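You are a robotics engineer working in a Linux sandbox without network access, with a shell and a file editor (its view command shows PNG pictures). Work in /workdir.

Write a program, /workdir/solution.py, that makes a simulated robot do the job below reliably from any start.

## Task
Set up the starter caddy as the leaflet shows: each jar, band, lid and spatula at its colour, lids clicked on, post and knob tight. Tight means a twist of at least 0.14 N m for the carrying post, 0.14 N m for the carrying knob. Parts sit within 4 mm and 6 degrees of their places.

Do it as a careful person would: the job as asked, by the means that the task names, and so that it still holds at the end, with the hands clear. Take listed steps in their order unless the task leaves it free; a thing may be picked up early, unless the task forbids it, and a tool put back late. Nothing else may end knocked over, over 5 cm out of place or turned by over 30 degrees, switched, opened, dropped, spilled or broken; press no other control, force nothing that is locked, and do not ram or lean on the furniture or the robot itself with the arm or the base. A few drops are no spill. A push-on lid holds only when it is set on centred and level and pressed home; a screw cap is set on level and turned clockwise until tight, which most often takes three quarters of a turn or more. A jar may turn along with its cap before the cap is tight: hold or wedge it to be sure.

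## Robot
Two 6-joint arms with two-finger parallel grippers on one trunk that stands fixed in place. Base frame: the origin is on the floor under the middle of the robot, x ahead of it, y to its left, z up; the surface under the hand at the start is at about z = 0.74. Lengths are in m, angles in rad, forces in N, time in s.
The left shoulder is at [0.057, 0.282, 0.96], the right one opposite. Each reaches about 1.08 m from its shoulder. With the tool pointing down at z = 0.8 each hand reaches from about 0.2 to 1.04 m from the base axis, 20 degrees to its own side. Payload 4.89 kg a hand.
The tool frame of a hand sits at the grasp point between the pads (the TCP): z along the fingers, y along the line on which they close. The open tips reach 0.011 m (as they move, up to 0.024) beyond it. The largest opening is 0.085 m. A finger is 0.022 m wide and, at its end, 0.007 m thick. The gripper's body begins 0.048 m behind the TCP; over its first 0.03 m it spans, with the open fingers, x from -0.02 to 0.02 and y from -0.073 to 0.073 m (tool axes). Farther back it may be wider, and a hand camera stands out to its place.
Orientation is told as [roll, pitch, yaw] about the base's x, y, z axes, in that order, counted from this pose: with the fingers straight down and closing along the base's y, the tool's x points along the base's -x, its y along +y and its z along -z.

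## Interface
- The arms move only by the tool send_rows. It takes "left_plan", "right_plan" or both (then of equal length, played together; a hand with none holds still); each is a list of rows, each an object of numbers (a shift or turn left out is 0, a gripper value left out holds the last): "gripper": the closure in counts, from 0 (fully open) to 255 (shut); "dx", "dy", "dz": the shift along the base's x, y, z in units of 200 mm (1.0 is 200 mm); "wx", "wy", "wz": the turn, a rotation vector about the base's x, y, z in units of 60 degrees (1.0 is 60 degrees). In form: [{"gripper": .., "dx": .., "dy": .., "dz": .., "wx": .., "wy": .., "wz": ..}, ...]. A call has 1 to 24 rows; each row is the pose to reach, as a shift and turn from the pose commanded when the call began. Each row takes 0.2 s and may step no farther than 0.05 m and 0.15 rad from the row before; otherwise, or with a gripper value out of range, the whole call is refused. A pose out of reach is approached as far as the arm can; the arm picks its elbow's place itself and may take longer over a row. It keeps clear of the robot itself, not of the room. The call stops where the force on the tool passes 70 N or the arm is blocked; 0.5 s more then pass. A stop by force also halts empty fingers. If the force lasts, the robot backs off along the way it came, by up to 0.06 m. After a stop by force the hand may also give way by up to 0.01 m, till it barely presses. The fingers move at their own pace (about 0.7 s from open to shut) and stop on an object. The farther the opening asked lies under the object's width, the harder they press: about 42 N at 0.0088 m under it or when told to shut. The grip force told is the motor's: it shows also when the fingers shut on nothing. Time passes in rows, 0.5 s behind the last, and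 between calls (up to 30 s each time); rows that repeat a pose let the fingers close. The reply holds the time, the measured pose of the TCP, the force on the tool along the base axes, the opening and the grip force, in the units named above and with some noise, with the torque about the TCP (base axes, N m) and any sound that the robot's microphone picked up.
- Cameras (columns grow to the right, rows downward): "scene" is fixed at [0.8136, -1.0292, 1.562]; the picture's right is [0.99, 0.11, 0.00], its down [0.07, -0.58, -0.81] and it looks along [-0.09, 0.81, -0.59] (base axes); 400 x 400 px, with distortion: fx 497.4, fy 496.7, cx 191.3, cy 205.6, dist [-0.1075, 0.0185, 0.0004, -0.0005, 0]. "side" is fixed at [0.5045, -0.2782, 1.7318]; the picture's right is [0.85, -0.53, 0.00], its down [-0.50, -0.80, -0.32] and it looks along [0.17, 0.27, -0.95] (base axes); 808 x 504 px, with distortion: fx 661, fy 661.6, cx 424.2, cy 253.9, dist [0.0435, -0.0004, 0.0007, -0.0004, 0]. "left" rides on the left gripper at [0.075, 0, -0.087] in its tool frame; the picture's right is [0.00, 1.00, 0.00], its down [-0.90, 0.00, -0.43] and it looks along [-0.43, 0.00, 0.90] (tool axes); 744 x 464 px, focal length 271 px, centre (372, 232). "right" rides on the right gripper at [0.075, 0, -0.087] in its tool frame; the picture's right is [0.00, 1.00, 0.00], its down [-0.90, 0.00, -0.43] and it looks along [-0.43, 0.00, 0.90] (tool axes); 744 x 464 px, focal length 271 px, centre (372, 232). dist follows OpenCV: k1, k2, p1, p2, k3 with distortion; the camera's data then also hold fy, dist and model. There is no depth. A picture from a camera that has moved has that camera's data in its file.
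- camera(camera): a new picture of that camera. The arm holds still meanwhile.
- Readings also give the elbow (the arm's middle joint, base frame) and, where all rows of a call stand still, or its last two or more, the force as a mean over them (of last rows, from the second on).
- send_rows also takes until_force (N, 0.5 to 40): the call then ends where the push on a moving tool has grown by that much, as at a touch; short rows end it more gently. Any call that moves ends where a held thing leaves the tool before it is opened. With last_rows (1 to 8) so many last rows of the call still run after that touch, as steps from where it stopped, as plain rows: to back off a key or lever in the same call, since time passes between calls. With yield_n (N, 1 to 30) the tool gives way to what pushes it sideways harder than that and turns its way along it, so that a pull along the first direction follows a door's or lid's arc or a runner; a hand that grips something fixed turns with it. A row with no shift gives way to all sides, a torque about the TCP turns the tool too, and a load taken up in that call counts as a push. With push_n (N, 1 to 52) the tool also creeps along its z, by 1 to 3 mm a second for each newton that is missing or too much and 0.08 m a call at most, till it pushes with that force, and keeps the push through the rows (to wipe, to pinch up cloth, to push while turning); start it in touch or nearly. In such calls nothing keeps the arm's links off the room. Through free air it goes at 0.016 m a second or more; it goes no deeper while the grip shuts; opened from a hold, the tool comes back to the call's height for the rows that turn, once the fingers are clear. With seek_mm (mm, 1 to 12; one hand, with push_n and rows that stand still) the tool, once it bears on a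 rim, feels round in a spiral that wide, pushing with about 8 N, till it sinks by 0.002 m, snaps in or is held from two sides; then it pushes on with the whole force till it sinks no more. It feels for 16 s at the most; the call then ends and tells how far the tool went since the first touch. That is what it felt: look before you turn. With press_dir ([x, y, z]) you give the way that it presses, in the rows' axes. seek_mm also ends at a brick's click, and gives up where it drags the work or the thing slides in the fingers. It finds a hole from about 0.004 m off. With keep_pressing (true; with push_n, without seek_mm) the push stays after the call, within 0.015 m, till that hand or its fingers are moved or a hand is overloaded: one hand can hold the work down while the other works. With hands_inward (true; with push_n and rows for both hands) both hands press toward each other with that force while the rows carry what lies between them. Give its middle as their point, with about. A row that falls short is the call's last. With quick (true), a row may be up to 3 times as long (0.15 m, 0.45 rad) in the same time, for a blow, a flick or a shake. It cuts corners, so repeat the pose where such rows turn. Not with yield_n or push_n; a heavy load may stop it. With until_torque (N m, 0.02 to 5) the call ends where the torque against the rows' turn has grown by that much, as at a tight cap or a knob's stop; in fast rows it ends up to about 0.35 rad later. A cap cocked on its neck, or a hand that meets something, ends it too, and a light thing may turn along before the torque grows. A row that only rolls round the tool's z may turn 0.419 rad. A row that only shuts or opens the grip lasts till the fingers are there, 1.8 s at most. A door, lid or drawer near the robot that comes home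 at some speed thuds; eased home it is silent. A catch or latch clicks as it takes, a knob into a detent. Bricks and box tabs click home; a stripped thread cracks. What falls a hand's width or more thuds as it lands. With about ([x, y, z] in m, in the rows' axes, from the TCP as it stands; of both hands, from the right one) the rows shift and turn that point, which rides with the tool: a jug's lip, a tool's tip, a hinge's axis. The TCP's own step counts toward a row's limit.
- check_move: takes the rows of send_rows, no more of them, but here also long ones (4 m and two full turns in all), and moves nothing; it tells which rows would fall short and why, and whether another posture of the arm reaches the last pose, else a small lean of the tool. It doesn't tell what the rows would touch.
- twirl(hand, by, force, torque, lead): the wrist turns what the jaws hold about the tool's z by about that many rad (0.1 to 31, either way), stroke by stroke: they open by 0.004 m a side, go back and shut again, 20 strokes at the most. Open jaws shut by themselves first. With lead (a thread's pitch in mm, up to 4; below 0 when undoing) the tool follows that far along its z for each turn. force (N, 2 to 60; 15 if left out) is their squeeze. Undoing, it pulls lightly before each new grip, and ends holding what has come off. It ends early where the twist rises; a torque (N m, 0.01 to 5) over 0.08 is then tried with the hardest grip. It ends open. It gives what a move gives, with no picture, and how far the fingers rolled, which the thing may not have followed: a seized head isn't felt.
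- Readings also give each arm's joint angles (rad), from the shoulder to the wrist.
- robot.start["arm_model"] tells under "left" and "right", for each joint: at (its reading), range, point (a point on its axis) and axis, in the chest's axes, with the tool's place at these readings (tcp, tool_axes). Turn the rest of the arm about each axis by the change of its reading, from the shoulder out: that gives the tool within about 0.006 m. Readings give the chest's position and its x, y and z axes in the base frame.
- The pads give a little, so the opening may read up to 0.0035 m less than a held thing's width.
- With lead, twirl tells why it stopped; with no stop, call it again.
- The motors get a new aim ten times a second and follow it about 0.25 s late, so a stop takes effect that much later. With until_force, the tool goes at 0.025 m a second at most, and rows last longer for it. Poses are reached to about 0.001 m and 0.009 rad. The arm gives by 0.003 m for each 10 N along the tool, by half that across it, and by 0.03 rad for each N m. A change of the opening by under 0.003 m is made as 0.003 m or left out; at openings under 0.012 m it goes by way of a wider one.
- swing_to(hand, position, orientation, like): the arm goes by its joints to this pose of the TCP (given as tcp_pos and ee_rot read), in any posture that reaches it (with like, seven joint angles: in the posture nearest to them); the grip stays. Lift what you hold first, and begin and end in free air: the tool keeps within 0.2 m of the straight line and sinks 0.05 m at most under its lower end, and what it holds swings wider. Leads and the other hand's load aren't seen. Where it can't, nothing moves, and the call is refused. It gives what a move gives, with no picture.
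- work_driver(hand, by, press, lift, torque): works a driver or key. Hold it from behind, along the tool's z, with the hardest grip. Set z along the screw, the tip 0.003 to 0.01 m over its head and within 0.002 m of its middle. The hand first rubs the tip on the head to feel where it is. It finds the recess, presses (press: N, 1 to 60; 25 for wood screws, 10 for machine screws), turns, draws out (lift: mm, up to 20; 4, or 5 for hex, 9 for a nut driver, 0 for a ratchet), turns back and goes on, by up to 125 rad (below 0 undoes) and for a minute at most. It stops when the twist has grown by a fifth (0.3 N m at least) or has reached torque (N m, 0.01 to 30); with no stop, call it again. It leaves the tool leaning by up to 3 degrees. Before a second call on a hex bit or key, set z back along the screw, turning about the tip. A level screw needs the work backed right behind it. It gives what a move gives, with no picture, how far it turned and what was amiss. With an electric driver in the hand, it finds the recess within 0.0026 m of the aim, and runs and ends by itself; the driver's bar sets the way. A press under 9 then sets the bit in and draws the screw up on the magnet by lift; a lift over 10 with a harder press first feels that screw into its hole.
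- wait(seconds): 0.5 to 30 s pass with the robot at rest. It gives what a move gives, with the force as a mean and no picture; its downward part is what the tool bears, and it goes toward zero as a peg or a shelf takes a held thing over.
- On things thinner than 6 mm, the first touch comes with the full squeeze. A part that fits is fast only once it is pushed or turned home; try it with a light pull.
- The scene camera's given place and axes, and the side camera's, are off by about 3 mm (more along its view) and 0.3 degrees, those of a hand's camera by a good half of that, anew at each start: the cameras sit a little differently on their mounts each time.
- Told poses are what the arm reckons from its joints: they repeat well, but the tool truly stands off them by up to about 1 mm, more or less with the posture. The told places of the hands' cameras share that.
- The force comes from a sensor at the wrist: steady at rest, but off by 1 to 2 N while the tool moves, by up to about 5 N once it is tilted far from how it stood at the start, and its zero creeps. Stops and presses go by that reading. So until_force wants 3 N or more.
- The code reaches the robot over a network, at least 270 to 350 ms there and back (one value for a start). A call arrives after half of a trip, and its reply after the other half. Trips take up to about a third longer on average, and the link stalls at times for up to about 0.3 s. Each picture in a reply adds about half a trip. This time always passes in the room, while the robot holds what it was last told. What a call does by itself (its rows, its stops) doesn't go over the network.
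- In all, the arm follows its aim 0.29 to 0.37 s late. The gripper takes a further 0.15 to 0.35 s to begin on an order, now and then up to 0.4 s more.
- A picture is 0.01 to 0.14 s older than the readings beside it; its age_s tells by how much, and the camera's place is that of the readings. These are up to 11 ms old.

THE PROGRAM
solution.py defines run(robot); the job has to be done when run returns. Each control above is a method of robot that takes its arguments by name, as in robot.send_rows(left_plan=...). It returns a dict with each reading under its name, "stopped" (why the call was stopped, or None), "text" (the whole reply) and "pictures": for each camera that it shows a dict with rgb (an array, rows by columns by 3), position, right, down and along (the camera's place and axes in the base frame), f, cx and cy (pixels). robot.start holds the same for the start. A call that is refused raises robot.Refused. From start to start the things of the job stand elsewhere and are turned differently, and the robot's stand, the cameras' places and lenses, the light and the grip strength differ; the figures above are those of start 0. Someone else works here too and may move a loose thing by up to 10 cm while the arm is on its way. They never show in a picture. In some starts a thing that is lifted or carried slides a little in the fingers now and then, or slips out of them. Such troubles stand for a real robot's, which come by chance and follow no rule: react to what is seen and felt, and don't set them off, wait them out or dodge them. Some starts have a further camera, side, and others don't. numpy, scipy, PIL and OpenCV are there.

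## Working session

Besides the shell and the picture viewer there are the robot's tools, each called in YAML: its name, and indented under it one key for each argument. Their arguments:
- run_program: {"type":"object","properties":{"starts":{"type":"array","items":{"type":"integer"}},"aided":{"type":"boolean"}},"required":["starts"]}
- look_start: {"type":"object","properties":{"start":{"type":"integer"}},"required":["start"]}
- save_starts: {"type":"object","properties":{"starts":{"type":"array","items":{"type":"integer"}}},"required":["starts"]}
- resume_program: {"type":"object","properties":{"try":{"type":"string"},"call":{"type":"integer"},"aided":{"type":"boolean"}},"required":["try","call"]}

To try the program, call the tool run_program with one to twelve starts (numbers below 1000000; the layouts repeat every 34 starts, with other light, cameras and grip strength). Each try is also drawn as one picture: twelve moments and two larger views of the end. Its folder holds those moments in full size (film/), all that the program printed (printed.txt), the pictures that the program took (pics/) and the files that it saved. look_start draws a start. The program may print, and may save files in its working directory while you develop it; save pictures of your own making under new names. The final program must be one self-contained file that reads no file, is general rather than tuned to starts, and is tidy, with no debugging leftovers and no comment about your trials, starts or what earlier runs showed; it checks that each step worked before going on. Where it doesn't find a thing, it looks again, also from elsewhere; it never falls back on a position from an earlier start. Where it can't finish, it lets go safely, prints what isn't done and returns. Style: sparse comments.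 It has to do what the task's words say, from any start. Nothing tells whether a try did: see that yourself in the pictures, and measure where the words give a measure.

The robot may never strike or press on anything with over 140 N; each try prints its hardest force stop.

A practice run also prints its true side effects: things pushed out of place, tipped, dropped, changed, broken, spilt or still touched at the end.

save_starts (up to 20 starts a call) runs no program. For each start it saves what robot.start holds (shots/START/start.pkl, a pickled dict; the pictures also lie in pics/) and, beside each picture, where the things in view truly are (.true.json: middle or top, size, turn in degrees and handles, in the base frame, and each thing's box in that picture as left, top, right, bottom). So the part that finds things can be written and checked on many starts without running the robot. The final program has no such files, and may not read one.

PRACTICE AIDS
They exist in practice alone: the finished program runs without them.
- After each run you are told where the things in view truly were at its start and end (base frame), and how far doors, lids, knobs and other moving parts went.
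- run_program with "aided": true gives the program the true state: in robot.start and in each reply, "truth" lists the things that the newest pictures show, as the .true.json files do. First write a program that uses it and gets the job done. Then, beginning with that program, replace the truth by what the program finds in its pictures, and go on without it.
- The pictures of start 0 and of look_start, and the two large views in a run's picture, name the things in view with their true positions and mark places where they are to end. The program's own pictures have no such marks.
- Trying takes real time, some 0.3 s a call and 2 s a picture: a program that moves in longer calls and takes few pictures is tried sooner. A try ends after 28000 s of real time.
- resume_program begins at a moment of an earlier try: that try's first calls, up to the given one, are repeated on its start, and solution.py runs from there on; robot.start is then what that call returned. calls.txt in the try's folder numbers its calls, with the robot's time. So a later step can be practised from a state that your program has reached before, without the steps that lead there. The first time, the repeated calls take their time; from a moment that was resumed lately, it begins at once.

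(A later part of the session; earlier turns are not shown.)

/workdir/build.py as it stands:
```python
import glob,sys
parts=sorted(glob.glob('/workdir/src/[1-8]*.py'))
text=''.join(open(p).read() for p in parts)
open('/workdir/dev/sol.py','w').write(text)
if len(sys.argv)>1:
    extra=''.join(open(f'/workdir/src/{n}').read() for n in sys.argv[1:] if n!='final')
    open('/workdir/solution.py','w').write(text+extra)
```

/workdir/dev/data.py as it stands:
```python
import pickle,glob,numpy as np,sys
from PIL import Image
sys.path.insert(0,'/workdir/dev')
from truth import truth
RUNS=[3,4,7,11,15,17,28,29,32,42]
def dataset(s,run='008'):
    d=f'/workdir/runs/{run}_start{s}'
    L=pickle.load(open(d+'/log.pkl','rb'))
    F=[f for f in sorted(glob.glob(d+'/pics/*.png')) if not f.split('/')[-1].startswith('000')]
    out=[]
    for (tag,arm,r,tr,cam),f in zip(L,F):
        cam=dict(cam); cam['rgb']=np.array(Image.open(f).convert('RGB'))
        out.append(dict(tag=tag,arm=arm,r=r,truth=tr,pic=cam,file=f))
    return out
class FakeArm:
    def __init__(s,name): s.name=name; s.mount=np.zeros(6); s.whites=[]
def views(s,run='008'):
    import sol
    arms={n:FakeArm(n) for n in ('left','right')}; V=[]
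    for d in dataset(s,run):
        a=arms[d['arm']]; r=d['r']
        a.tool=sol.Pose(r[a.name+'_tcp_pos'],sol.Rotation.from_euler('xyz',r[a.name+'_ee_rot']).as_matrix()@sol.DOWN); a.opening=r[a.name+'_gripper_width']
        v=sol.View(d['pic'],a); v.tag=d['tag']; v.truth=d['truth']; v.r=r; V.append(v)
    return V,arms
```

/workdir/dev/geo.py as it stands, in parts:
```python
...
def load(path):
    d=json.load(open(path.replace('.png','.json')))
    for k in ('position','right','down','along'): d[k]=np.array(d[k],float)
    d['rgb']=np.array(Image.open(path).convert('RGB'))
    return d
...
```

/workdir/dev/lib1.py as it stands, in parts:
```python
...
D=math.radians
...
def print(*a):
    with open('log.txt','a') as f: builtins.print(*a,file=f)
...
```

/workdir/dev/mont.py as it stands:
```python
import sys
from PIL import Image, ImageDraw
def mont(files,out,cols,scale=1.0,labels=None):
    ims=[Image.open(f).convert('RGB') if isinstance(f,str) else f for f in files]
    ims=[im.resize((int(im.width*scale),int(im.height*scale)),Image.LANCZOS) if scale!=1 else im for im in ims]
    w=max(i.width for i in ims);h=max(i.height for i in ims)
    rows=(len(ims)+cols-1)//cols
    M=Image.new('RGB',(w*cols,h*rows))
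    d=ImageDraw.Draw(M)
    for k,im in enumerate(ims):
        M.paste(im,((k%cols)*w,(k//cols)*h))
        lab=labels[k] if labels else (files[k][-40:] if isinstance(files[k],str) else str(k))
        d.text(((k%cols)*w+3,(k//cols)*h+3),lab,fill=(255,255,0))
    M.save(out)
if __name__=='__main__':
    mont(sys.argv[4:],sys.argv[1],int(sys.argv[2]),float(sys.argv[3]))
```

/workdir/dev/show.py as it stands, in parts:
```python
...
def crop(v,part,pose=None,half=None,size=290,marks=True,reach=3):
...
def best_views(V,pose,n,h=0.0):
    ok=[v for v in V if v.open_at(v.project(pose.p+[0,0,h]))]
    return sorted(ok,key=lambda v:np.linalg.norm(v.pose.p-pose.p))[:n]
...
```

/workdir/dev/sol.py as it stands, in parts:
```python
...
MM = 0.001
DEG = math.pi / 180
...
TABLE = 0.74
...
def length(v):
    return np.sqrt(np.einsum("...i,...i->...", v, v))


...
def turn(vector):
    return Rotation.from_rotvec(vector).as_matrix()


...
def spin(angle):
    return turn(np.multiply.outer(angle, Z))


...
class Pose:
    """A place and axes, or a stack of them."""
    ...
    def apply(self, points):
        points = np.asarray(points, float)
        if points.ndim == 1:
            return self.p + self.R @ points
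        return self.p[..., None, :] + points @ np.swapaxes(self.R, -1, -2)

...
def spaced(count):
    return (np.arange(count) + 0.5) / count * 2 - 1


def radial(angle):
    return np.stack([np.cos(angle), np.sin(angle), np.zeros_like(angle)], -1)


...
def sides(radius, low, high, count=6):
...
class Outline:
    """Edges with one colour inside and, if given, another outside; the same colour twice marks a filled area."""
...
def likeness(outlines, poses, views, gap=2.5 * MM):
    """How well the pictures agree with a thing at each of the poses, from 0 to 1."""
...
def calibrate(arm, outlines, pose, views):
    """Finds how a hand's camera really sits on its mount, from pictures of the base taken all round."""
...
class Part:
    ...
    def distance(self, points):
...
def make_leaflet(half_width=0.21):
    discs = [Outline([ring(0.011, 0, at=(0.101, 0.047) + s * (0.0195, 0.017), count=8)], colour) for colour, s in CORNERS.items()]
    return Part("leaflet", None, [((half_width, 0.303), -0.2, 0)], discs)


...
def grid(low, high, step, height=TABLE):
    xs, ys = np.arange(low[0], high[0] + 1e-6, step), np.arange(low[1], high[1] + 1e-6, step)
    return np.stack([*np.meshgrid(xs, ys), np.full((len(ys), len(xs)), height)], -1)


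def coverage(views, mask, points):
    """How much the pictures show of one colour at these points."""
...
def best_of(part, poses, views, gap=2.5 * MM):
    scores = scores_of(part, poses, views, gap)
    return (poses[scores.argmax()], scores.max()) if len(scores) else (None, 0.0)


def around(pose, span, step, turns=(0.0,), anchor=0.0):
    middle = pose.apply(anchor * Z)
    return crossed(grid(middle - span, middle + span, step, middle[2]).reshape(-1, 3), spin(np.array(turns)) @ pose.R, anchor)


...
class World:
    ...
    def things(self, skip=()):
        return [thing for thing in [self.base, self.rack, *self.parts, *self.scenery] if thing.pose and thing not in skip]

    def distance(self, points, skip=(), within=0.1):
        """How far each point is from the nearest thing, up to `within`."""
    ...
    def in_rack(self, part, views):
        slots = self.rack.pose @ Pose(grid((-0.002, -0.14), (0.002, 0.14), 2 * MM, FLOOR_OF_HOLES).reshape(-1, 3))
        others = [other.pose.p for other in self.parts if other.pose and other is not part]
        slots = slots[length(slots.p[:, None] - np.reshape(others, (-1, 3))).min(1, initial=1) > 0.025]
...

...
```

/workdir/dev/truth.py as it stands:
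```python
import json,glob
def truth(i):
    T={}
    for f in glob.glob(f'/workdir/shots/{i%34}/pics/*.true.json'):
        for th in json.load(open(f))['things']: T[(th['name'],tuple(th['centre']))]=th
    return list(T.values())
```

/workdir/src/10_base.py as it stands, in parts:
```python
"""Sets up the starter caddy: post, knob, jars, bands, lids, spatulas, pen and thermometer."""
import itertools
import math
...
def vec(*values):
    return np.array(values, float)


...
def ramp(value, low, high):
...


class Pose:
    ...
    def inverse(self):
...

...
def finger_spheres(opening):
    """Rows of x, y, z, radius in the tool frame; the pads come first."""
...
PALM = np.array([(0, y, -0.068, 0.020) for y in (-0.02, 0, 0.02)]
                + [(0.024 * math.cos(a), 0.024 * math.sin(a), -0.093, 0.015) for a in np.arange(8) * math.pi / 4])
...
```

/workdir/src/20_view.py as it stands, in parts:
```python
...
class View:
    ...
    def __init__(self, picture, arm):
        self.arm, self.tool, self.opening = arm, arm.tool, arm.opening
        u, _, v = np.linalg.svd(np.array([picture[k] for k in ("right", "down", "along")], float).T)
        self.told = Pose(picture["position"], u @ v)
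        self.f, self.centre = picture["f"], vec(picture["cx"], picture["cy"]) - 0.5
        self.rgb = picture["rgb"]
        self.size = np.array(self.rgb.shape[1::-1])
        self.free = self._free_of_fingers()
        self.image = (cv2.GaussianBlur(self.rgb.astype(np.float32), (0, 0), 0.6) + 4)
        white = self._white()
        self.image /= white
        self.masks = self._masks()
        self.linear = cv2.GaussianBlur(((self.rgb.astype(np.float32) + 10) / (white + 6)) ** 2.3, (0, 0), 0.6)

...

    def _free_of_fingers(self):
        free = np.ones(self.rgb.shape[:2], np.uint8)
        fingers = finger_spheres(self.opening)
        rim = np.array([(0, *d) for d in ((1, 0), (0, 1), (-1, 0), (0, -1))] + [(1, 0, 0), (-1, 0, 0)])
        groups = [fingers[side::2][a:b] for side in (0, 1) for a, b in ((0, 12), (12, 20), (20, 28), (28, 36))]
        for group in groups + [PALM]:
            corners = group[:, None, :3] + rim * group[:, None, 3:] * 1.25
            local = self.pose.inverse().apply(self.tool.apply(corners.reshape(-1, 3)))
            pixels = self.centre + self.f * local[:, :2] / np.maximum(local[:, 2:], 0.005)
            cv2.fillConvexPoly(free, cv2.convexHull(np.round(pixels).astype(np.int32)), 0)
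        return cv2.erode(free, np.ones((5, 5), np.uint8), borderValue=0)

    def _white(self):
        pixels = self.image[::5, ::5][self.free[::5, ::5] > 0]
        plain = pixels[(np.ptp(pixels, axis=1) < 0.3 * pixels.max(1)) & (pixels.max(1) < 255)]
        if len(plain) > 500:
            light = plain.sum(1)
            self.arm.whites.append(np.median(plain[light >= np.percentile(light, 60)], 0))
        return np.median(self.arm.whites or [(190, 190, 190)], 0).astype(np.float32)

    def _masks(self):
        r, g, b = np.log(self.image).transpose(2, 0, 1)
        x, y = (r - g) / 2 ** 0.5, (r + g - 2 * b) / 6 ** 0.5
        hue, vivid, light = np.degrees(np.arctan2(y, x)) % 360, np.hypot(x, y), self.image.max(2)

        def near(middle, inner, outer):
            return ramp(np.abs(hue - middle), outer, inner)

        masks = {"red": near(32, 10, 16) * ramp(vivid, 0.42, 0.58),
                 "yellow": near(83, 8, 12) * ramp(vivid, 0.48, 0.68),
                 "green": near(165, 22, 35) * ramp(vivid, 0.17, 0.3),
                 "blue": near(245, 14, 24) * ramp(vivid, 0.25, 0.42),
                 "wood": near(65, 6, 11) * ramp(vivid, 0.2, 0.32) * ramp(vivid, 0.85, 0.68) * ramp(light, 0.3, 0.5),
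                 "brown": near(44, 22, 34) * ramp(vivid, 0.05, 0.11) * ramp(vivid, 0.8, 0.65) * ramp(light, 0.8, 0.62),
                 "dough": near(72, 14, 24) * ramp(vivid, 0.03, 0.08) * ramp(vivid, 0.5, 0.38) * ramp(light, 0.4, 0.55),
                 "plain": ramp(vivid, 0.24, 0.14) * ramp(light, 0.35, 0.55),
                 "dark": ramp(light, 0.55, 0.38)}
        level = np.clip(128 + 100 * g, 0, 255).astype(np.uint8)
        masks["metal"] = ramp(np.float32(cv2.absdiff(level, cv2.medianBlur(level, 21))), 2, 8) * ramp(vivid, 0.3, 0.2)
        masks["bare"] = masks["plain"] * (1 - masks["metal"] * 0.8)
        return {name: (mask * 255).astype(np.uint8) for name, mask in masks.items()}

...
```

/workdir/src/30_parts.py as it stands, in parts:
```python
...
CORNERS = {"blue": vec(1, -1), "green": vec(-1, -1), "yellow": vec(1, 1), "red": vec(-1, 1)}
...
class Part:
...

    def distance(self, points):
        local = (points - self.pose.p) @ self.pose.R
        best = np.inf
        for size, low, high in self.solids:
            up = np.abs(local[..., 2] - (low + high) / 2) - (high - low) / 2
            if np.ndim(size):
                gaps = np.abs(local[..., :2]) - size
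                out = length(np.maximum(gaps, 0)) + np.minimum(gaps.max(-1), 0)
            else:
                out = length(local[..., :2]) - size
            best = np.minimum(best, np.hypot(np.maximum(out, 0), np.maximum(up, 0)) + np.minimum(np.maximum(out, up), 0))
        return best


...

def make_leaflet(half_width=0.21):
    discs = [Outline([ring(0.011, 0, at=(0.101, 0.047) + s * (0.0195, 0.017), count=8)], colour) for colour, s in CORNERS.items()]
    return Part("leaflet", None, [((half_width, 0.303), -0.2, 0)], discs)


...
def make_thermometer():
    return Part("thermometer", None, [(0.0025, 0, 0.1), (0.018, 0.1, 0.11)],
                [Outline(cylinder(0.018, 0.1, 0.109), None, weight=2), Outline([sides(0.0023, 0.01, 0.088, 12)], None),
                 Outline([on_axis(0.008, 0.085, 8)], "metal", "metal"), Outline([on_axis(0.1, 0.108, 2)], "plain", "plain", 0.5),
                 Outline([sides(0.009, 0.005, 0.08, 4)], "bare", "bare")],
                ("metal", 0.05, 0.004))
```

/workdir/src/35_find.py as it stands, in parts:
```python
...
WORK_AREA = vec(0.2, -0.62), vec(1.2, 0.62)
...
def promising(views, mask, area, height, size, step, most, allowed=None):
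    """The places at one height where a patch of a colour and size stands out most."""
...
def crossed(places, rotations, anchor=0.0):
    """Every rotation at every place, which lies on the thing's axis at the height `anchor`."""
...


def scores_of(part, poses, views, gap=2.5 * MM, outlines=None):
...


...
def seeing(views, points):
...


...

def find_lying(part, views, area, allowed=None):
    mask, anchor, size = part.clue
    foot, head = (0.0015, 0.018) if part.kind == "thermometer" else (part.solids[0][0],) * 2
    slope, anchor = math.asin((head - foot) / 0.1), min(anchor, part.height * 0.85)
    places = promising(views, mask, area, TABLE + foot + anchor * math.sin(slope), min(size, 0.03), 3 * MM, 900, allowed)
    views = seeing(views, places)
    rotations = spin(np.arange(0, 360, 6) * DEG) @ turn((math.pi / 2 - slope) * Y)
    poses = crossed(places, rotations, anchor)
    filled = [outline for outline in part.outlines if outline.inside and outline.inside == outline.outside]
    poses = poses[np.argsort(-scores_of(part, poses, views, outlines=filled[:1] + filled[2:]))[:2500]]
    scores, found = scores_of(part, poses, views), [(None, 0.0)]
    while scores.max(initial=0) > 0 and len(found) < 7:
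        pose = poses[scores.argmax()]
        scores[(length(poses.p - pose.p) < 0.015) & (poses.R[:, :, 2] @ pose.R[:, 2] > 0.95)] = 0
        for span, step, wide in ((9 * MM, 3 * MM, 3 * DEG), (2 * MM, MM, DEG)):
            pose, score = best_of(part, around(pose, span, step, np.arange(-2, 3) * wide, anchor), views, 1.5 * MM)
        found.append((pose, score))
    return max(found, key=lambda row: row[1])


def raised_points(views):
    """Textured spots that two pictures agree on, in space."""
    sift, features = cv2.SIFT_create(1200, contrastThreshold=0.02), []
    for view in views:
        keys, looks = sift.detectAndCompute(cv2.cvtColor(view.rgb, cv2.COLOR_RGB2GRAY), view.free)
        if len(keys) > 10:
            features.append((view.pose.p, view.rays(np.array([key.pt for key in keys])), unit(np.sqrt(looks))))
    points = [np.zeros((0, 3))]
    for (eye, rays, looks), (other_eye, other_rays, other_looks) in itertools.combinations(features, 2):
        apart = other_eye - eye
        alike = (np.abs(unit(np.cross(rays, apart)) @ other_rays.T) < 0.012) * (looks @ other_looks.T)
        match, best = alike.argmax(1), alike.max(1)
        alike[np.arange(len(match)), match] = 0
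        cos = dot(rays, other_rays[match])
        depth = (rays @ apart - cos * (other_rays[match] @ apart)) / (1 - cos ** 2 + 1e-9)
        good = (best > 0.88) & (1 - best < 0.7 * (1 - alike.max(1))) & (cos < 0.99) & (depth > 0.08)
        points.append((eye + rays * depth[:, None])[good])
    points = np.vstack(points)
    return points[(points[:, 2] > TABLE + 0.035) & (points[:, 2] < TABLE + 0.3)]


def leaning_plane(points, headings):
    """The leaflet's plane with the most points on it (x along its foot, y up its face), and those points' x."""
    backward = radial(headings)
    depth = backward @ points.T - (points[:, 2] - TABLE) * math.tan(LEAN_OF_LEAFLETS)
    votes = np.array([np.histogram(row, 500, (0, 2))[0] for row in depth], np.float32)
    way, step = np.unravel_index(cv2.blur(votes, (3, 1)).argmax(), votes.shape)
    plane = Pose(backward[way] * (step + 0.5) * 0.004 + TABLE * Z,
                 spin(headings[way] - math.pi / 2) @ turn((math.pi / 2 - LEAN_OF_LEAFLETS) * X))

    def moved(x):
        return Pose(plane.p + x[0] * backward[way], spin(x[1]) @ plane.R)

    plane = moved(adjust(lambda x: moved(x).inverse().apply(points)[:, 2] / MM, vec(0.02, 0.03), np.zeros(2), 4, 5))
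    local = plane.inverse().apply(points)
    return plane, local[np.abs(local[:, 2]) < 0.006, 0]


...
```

```bash
cd /workdir; cat > /tmp/t.py <<'E'
import sys,time;sys.path.insert(0,'dev')
from data import *
from sol import *
from show import *
import os
def world(s):
    V,arms=views(s); W=World(); D=pickle.load(open(f'/tmp/w/{s}.pkl','rb'))
    for p in [W.base,W.rack]+W.parts:
        if p.name in D['parts']: p.pose=Pose(*D['parts'][p.name])
    for q in D['scenery']: W.scenery.append(make_leaflet()); W.scenery[-1].pose=Pose(*q)
    for n,a in arms.items(): calibrate(a,W.base.outlines,W.base.pose,[v for v in V if v.arm is a and v.tag=='calib'])
    return V,W
if __name__=='__main__':
  ims=[]
  for s in map(int,sys.argv[1:]):
    V,W=world(s); th=W.thermometer; t=[t for t in truth(s) if 'thermo' in t['name']][0]; c=np.array(t['centre'])
    R=spin(np.arange(0,360,1)*DEG)@turn(t['tilt']*DEG*Y)
    pose,sc=best_of(th,Pose(c-0.055*R[:,:,2],R),V,1.5*MM)
    pose,sc=best_of(th,around(pose,2*MM,MM,np.arange(-2,3)*DEG,0.05),V,1.5*MM)
    g=lambda q:[round(float(likeness([o],Pose([q.p],[q.R]),V,1.5*MM)[0]),2) for o in th.outlines]
    print(s,'true',g(pose),round(sc,2),'found',g(th.pose),np.round(W.distance(th.pose.apply([[0,0,0],[0,0,.05],[0,0,.105]]),(th,)),3))
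    for v in best_views(V,th.pose,3,0.01): ims.append(crop(v,th,size=245))
  mont(ims,'/tmp/a.png',6)
E
cp /tmp/t.py dev/wd.py; python /tmp/t.py 3 11 28 29
```

```text
3 true [0.69, 0.69, 0.62, 0.92, 0.16] 0.53 found [0.47, 0.45, 0.64, 0.93, 0.61] [0.011 0.009 0.007]
11 true [0.55, 0.73, 0.76, 0.95, 0.61] 0.65 found [0.65, 0.45, 0.55, 0.99, 0.75] [0.052 0.035 0.007]
28 true [0.51, 0.87, 0.87, 0.99, 0.24] 0.57 found [0.74, 0.46, 0.56, 0.95, 0.52] [0.036 0.033 0.007]
29 true [0.87, 0.7, 0.59, 0.84, 0.17] 0.58 found [0.46, 0.68, 0.91, 0.94, 0.56] [0.001 0.01  0.012]
```

View /tmp/a.png

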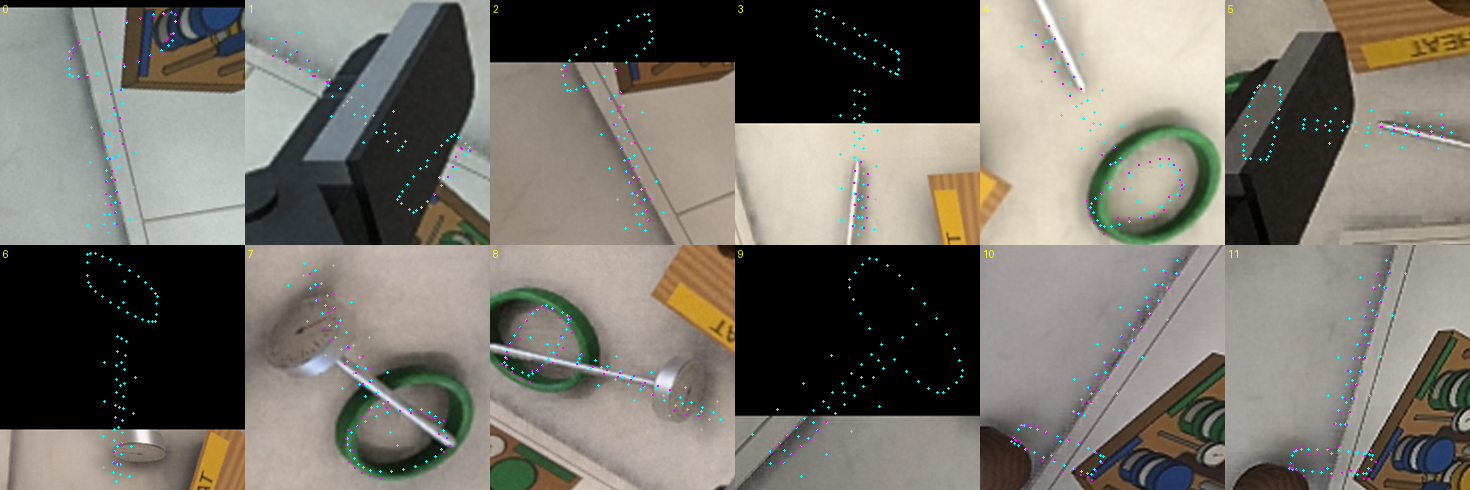

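```bash
cd /workdir; python - <<'E'
p='src/30_parts.py';s=open(p).read()
s=s.replace('''Outline([sides(0.009, 0.005, 0.08, 4)], "bare", "bare")''','''Outline([sides(0.009, 0.005, 0.08, 4)], "bare", "bare", 0.3)''')
s=s.replace('''    def distance(self, points):
        local''','''    def spheres(self):
        rows = []
        for size, low, high in self.solids:
            wide = np.max(size)
            r = min(wide, 0.0055)
            circle = (wide - r) * radial(math.pi * spaced(1 if wide == r else 4 if wide < 0.012 else 10))
            rows += [(x, y, z, r) for z in np.linspace(low + r, high - r, 1 + int((high - low) / 0.014)) for x, y, _ in circle]
        return np.array(rows)

    def distance(self, points):
        local''')
open(p,'w').write(s)
p='src/35_find.py';s=open(p).read()
a=s.index('def find_lying');b=s.index('def raised_points')
s=s[:a]+'''def find_lying(part, views, area, room):
    """The likeliest poses of a thing on its side, best first; `room` gives the distance to other things."""
    mask, anchor, size = part.clue
    anchor, spheres = min(anchor, part.height * 0.85), part.spheres()
    rests = [(part.solids[0][0], 0.0)]
    if part.kind == "thermometer":
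        rests = [(0.0095, 9.3 * DEG), (0.0158, 2.5 * DEG)]
    found = []
    for height, slope in rests:
        places = promising(views, mask, area, TABLE + height, min(size, 0.03), 3 * MM, 700, lambda at: room(at) > 0)
        chosen = seeing(views, places)
        poses = crossed(places, spin(np.arange(0, 360, 6) * DEG) @ turn((math.pi / 2 - slope) * Y), anchor)
        filled = [outline for outline in part.outlines if outline.inside and outline.inside == outline.outside]
        poses = poses[np.argsort(-scores_of(part, poses, chosen, outlines=filled[:1]))[:5000]]
        poses = poses[(room(poses.apply(spheres[:, :3])) - spheres[:, 3]).min(1, initial=1) > -2 * MM]
        scores = scores_of(part, poses, chosen)
        for _ in range(5):
            if scores.max(initial=0) > 0:
                pose = poses[scores.argmax()]
                scores[(length(poses.p - pose.p) < 0.015) & (poses.R[:, :, 2] @ pose.R[:, 2] > 0.95)] = 0
                for span, step, wide in ((9 * MM, 3 * MM, 3 * DEG), (2 * MM, MM, DEG)):
                    pose, score = best_of(part, around(pose, span, step, np.arange(-2, 3) * wide, anchor), chosen, 1.5 * MM)
                if (room(pose.apply(spheres[:, :3])) - spheres[:, 3]).min() > -3 * MM:
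                    found.append((pose, score))
    return sorted(found, key=lambda row: -row[1])


'''+s[b:]
open(p,'w').write(s)
E
python build.py; cat > /tmp/t.py <<'E'
import sys,time;sys.path.insert(0,'dev')
from wd import *
for s in map(int,sys.argv[1:]):
    V,W=world(s); th=W.thermometer; t=[t for t in truth(s) if 'thermo' in t['name']][0]; c=np.array(t['centre']); t0=time.time()
    p0,s0=W.in_rack(th,V)
    F=find_lying(th,V,WORK_AREA,lambda P:W.distance(P,(th,),0.03))
    print(s,t['tilt'],'rack',round(s0,2),[(round(float(sc),2),round(length(p.apply([0,0,.055])-c)*1e3)) for p,sc in F[:7]],round(time.time()-t0,1))
E
(python /tmp/t.py 3 4 7 11 15 > /tmp/o1 2>&1 & python /tmp/t.py 17 28 29 32 42 > /tmp/o2 2>&1; wait); cat /tmp/o1 /tmp/o2
```

```text
3 81 rack 0.36 [(0.63, 2), (0.55, 300), (0.54, 75), (0.54, 271), (0.53, 273), (0.53, 254), (0.52, 46)] 5.2
4 81 rack 0.35 [(0.7, 2), (0.7, 1), (0.64, 7), (0.56, 413), (0.56, 451), (0.55, 47), (0.54, 363)] 5.3
7 81 rack 0.31 [(0.78, 3), (0.67, 9), (0.57, 774), (0.57, 584), (0.55, 783), (0.54, 802), (0.54, 803)] 5.1
11 81 rack 0.35 [(0.56, 838), (0.54, 533), (0.54, 542), (0.54, 534), (0.53, 555), (0.53, 380), (0.52, 402)] 4.6
15 81 rack 0.35 [(0.77, 0), (0.69, 11), (0.66, 1), (0.64, 12), (0.61, 13), (0.6, 10), (0.58, 4)] 4.9
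17 81 rack 0.34 [(0.74, 2), (0.64, 11), (0.64, 7), (0.63, 84), (0.62, 3), (0.61, 16), (0.58, 97)] 5.0
28 87 rack 0.33 [(0.65, 8), (0.64, 9), (0.6, 757), (0.56, 26), (0.55, 92), (0.54, 25), (0.53, 349)] 5.4
29 3 rack 0.62 [(0.64, 502), (0.64, 502), (0.62, 407), (0.61, 505), (0.6, 327), (0.6, 413), (0.59, 319)] 5.2
32 81 rack 0.31 [(0.57, 341), (0.54, 490), (0.54, 343), (0.54, 343), (0.54, 129), (0.53, 450), (0.53, 354)] 5.3
42 81 rack 0.3 [(0.72, 2), (0.71, 3), (0.67, 8), (0.67, 15), (0.58, 537), (0.58, 9), (0.56, 548)] 5.0
```

```bash
cd /workdir; python - <<'E'
p='src/20_view.py';s=open(p).read()
a=s.index('        level = np.clip');b=s.index('        return {name: (mask')
s=s[:a]+'''        grey = ramp(vivid, 0.3, 0.2) * ramp(light, 0.2, 0.3)
        fine = cv2.GaussianBlur(np.abs(cv2.GaussianBlur(g, (0, 0), 0.7) - cv2.GaussianBlur(g, (0, 0), 2.0)), (0, 0), 1.2)
        masks["metal"] = ramp(fine, 0.006, 0.022) * cv2.erode(cv2.blur(grey, (3, 3)), np.ones((7, 7)))
        masks["bare"] = grey * ramp(fine, 0.03, 0.008)
'''+s[b:]
s=s.replace('''    def _white(self):''','''    def without(self, things):
        """The same picture with these things blanked out."""
        view = copy.copy(self)
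        view.free = self.free.copy()
        for thing in things:
            for corners in thing.corners(3 * MM):
                local = self.pose.inverse().apply(thing.pose.apply(corners))
                if local[:, 2].max() > 0.02:
                    view.blank(local)
        return view

    def blank(self, local):
        if local[:, 2].min() < 0.01:
            front, behind = local[local[:, 2] >= 0.01, None], local[local[:, 2] < 0.01]
            cuts = front + (behind - front) * ((0.01 - front[..., 2:]) / (behind - front)[..., 2:])
            local = np.vstack([front[:, 0], cuts.reshape(-1, 3)])
        pixels = self.centre + self.f * local[:, :2] / local[:, 2:]
        cv2.fillConvexPoly(self.free, cv2.convexHull(np.round(pixels).astype(np.int32)), 0)

    def _white(self):''')
a=s.index('    def _free_of_fingers');b=s.index('    def without')
s=s[:a]+'''    def _blank_fingers(self):
        fingers = finger_spheres(self.opening)
        groups = [fingers[side::2][a:b] for side in (0, 1) for a, b in ((0, 12), (12, 20), (20, 28), (28, 36))]
        for group in groups + [PALM]:
            corners = group[:, None, :3] + np.vstack([np.eye(3), -np.eye(3)]) * group[:, None, 3:] * 1.25
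            self.blank(self.pose.inverse().apply(self.tool.apply(corners.reshape(-1, 3))))
        self.free = cv2.erode(self.free, np.ones((5, 5), np.uint8), borderValue=0)

'''+s[b:]
s=s.replace("        self.free = self._free_of_fingers()\n","        self.free = np.ones(self.rgb.shape[:2], np.uint8)\n        self._blank_fingers()\n")
open(p,'w').write(s)
p='src/10_base.py';s=open(p).read()
s=s.replace("import itertools","import copy\nimport itertools")
open(p,'w').write(s)
p='src/30_parts.py';s=open(p).read()
s=s.replace('''    def spheres(self):''','''    def corners(self, margin):
        for size, low, high in self.solids:
            outline = (np.add(size, margin) * list(CORNERS.values()) if np.ndim(size)
                       else (size + margin) * radial(math.pi * spaced(12))[:, :2])
            yield np.array([(x, y, z) for x, y in outline for z in (low, high + margin / 2)])

    def spheres(self):''')
open(p,'w').write(s)
E
python build.py; cat > /tmp/t2.py <<'E'
import sys,time;sys.path.insert(0,'dev')
from wd import *
ims=[]
for s in (11,32,29,3,28,15):
    V,W=world(s); th=W.thermometer
    U=[v.without(W.things((th,))) for v in V]
    G=grid(vec(.3,-.5),vec(1.2,.5),0.002,0.75)
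    m=coverage(U,'metal',G); im=cv2.applyColorMap(np.uint8(m*255),cv2.COLORMAP_INFERNO)[::-1,:,::-1].copy()
    c=[t for t in truth(s) if 'thermo' in t['name']][0]['centre']; cv2.circle(im,(int((c[0]-.3)/.002),int((.5-c[1])/.002)),36,(0,255,0))
    ims.append(Image.fromarray(im))
mont(ims,'/tmp/a.png',3)
E
python /tmp/t2.py
```

```text
(no output)
```

View /tmp/a.png

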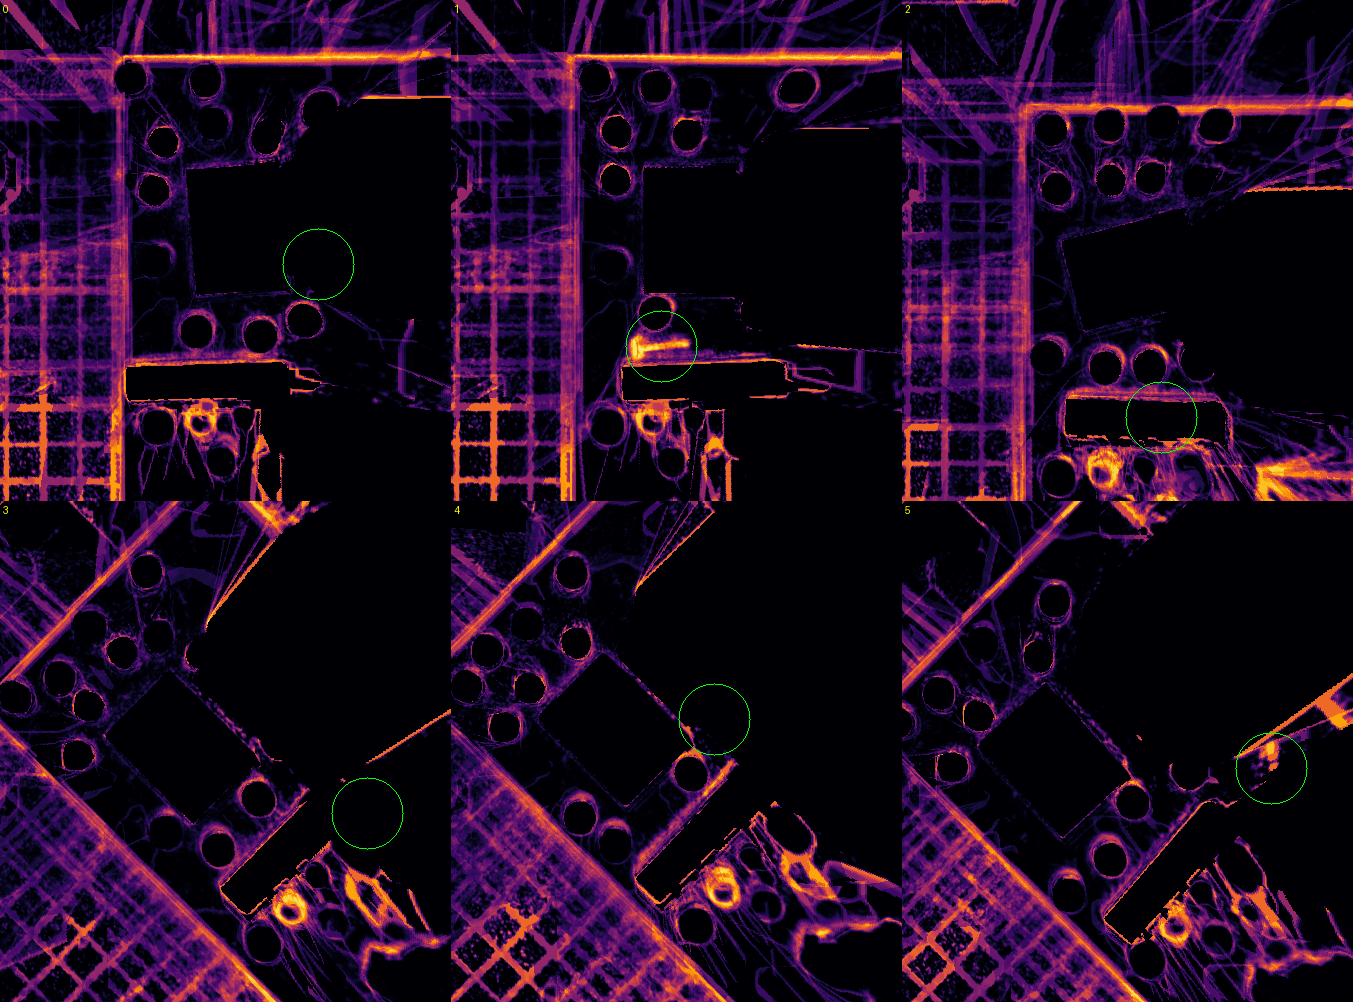

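```bash
cd /workdir; python - <<'E'
p='src/20_view.py';s=open(p).read()
s=s.replace('''ramp(fine, 0.006, 0.022) * cv2.erode(cv2.blur(grey, (3, 3)), np.ones((7, 7)))
''','''ramp(fine, 0.006, 0.022) * grey * ramp(cv2.blur(masks["plain"], (13, 13)), 0.55, 0.8)
''').replace('''masks["bare"] = grey * ramp(fine, 0.03, 0.008)''','''masks["bare"] = masks["plain"] * ramp(fine, 0.035, 0.01)''')
open(p,'w').write(s)
p='src/30_parts.py';s=open(p).read()
s=s.replace('def make_leaflet(half_width=0.21):','def make_leaflet():').replace("at=(0.101, 0.047)","at=(0.101, -0.1045)").replace("((half_width, 0.303), -0.2, 0)","((0.21, 0.1515), -0.17, 0)")
s=s.replace('''Outline([sides(0.009, 0.005, 0.08, 4)], "bare", "bare", 0.3)''','''Outline([sides(0.011, 0.005, 0.08, 4)], "bare", "bare", 0.5)''')
open(p,'w').write(s)
p='src/35_find.py';s=open(p).read()
s=s.replace("    return plane, local[np.abs(local[:, 2]) < 0.006, 0]","    return plane @ Pose(0.1515 * Y), local[np.abs(local[:, 2]) < 0.006, 0]")
open(p,'w').write(s)
import pickle,glob,numpy as np
for f in glob.glob('/tmp/w/*.pkl'):
    D=pickle.load(open(f,'rb')); D['scenery']=[(p+R[:,1]*0.1515,R) for p,R in D['scenery']]; pickle.dump(D,open(f,'wb'))
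E
python build.py; sed -i 's/F=find_lying(th,V,/F=find_lying(th,[v.without(W.things((th,))) for v in V],/' /tmp/t.py; (python /tmp/t.py 3 4 7 11 15 > /tmp/o1 2>&1 & python /tmp/t.py 17 28 29 32 42 > /tmp/o2 2>&1; wait); cat /tmp/o1 /tmp/o2; python /tmp/t2.py
```

```text
3 81 rack 0.34 [(0.61, 82), (0.58, 88), (0.55, 267), (0.54, 90), (0.54, 270), (0.53, 267), (0.53, 89)] 4.8
4 81 rack 0.29 [(0.73, 1), (0.73, 1), (0.68, 7), (0.61, 390), (0.58, 395), (0.58, 3), (0.58, 16)] 4.6
7 81 rack 0.29 [(0.81, 3), (0.81, 3), (0.71, 10), (0.7, 10), (0.7, 10), (0.7, 8), (0.53, 177)] 5.3
11 81 rack 0.4 [(0.71, 2), (0.71, 2), (0.64, 9), (0.64, 8), (0.62, 10), (0.61, 836), (0.59, 382)] 5.1
15 81 rack 0.31 [(0.79, 1), (0.75, 8), (0.74, 1), (0.55, 395), (0.54, 392), (0.52, 389), (0.5, 386)] 4.8
17 81 rack 0.25 [(0.75, 2), (0.75, 2), (0.72, 1), (0.72, 6), (0.69, 6), (0.65, 9), (0.65, 11)] 4.7
28 87 rack 0.35 [(0.68, 8), (0.68, 10), (0.68, 9), (0.55, 7), (0.51, 354), (0.51, 356), (0.5, 20)] 4.8
29 3 rack 0.51 [(0.55, 203), (0.53, 201), (0.53, 161), (0.52, 190), (0.52, 204), (0.52, 171), (0.51, 193)] 5.2
32 81 rack 0.27 [(0.6, 9), (0.55, 56), (0.51, 61), (0.49, 336)] 5.2
42 81 rack 0.29 [(0.81, 3), (0.67, 84), (0.53, 288), (0.53, 286), (0.53, 289), (0.53, 331), (0.52, 332)] 5.2
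```

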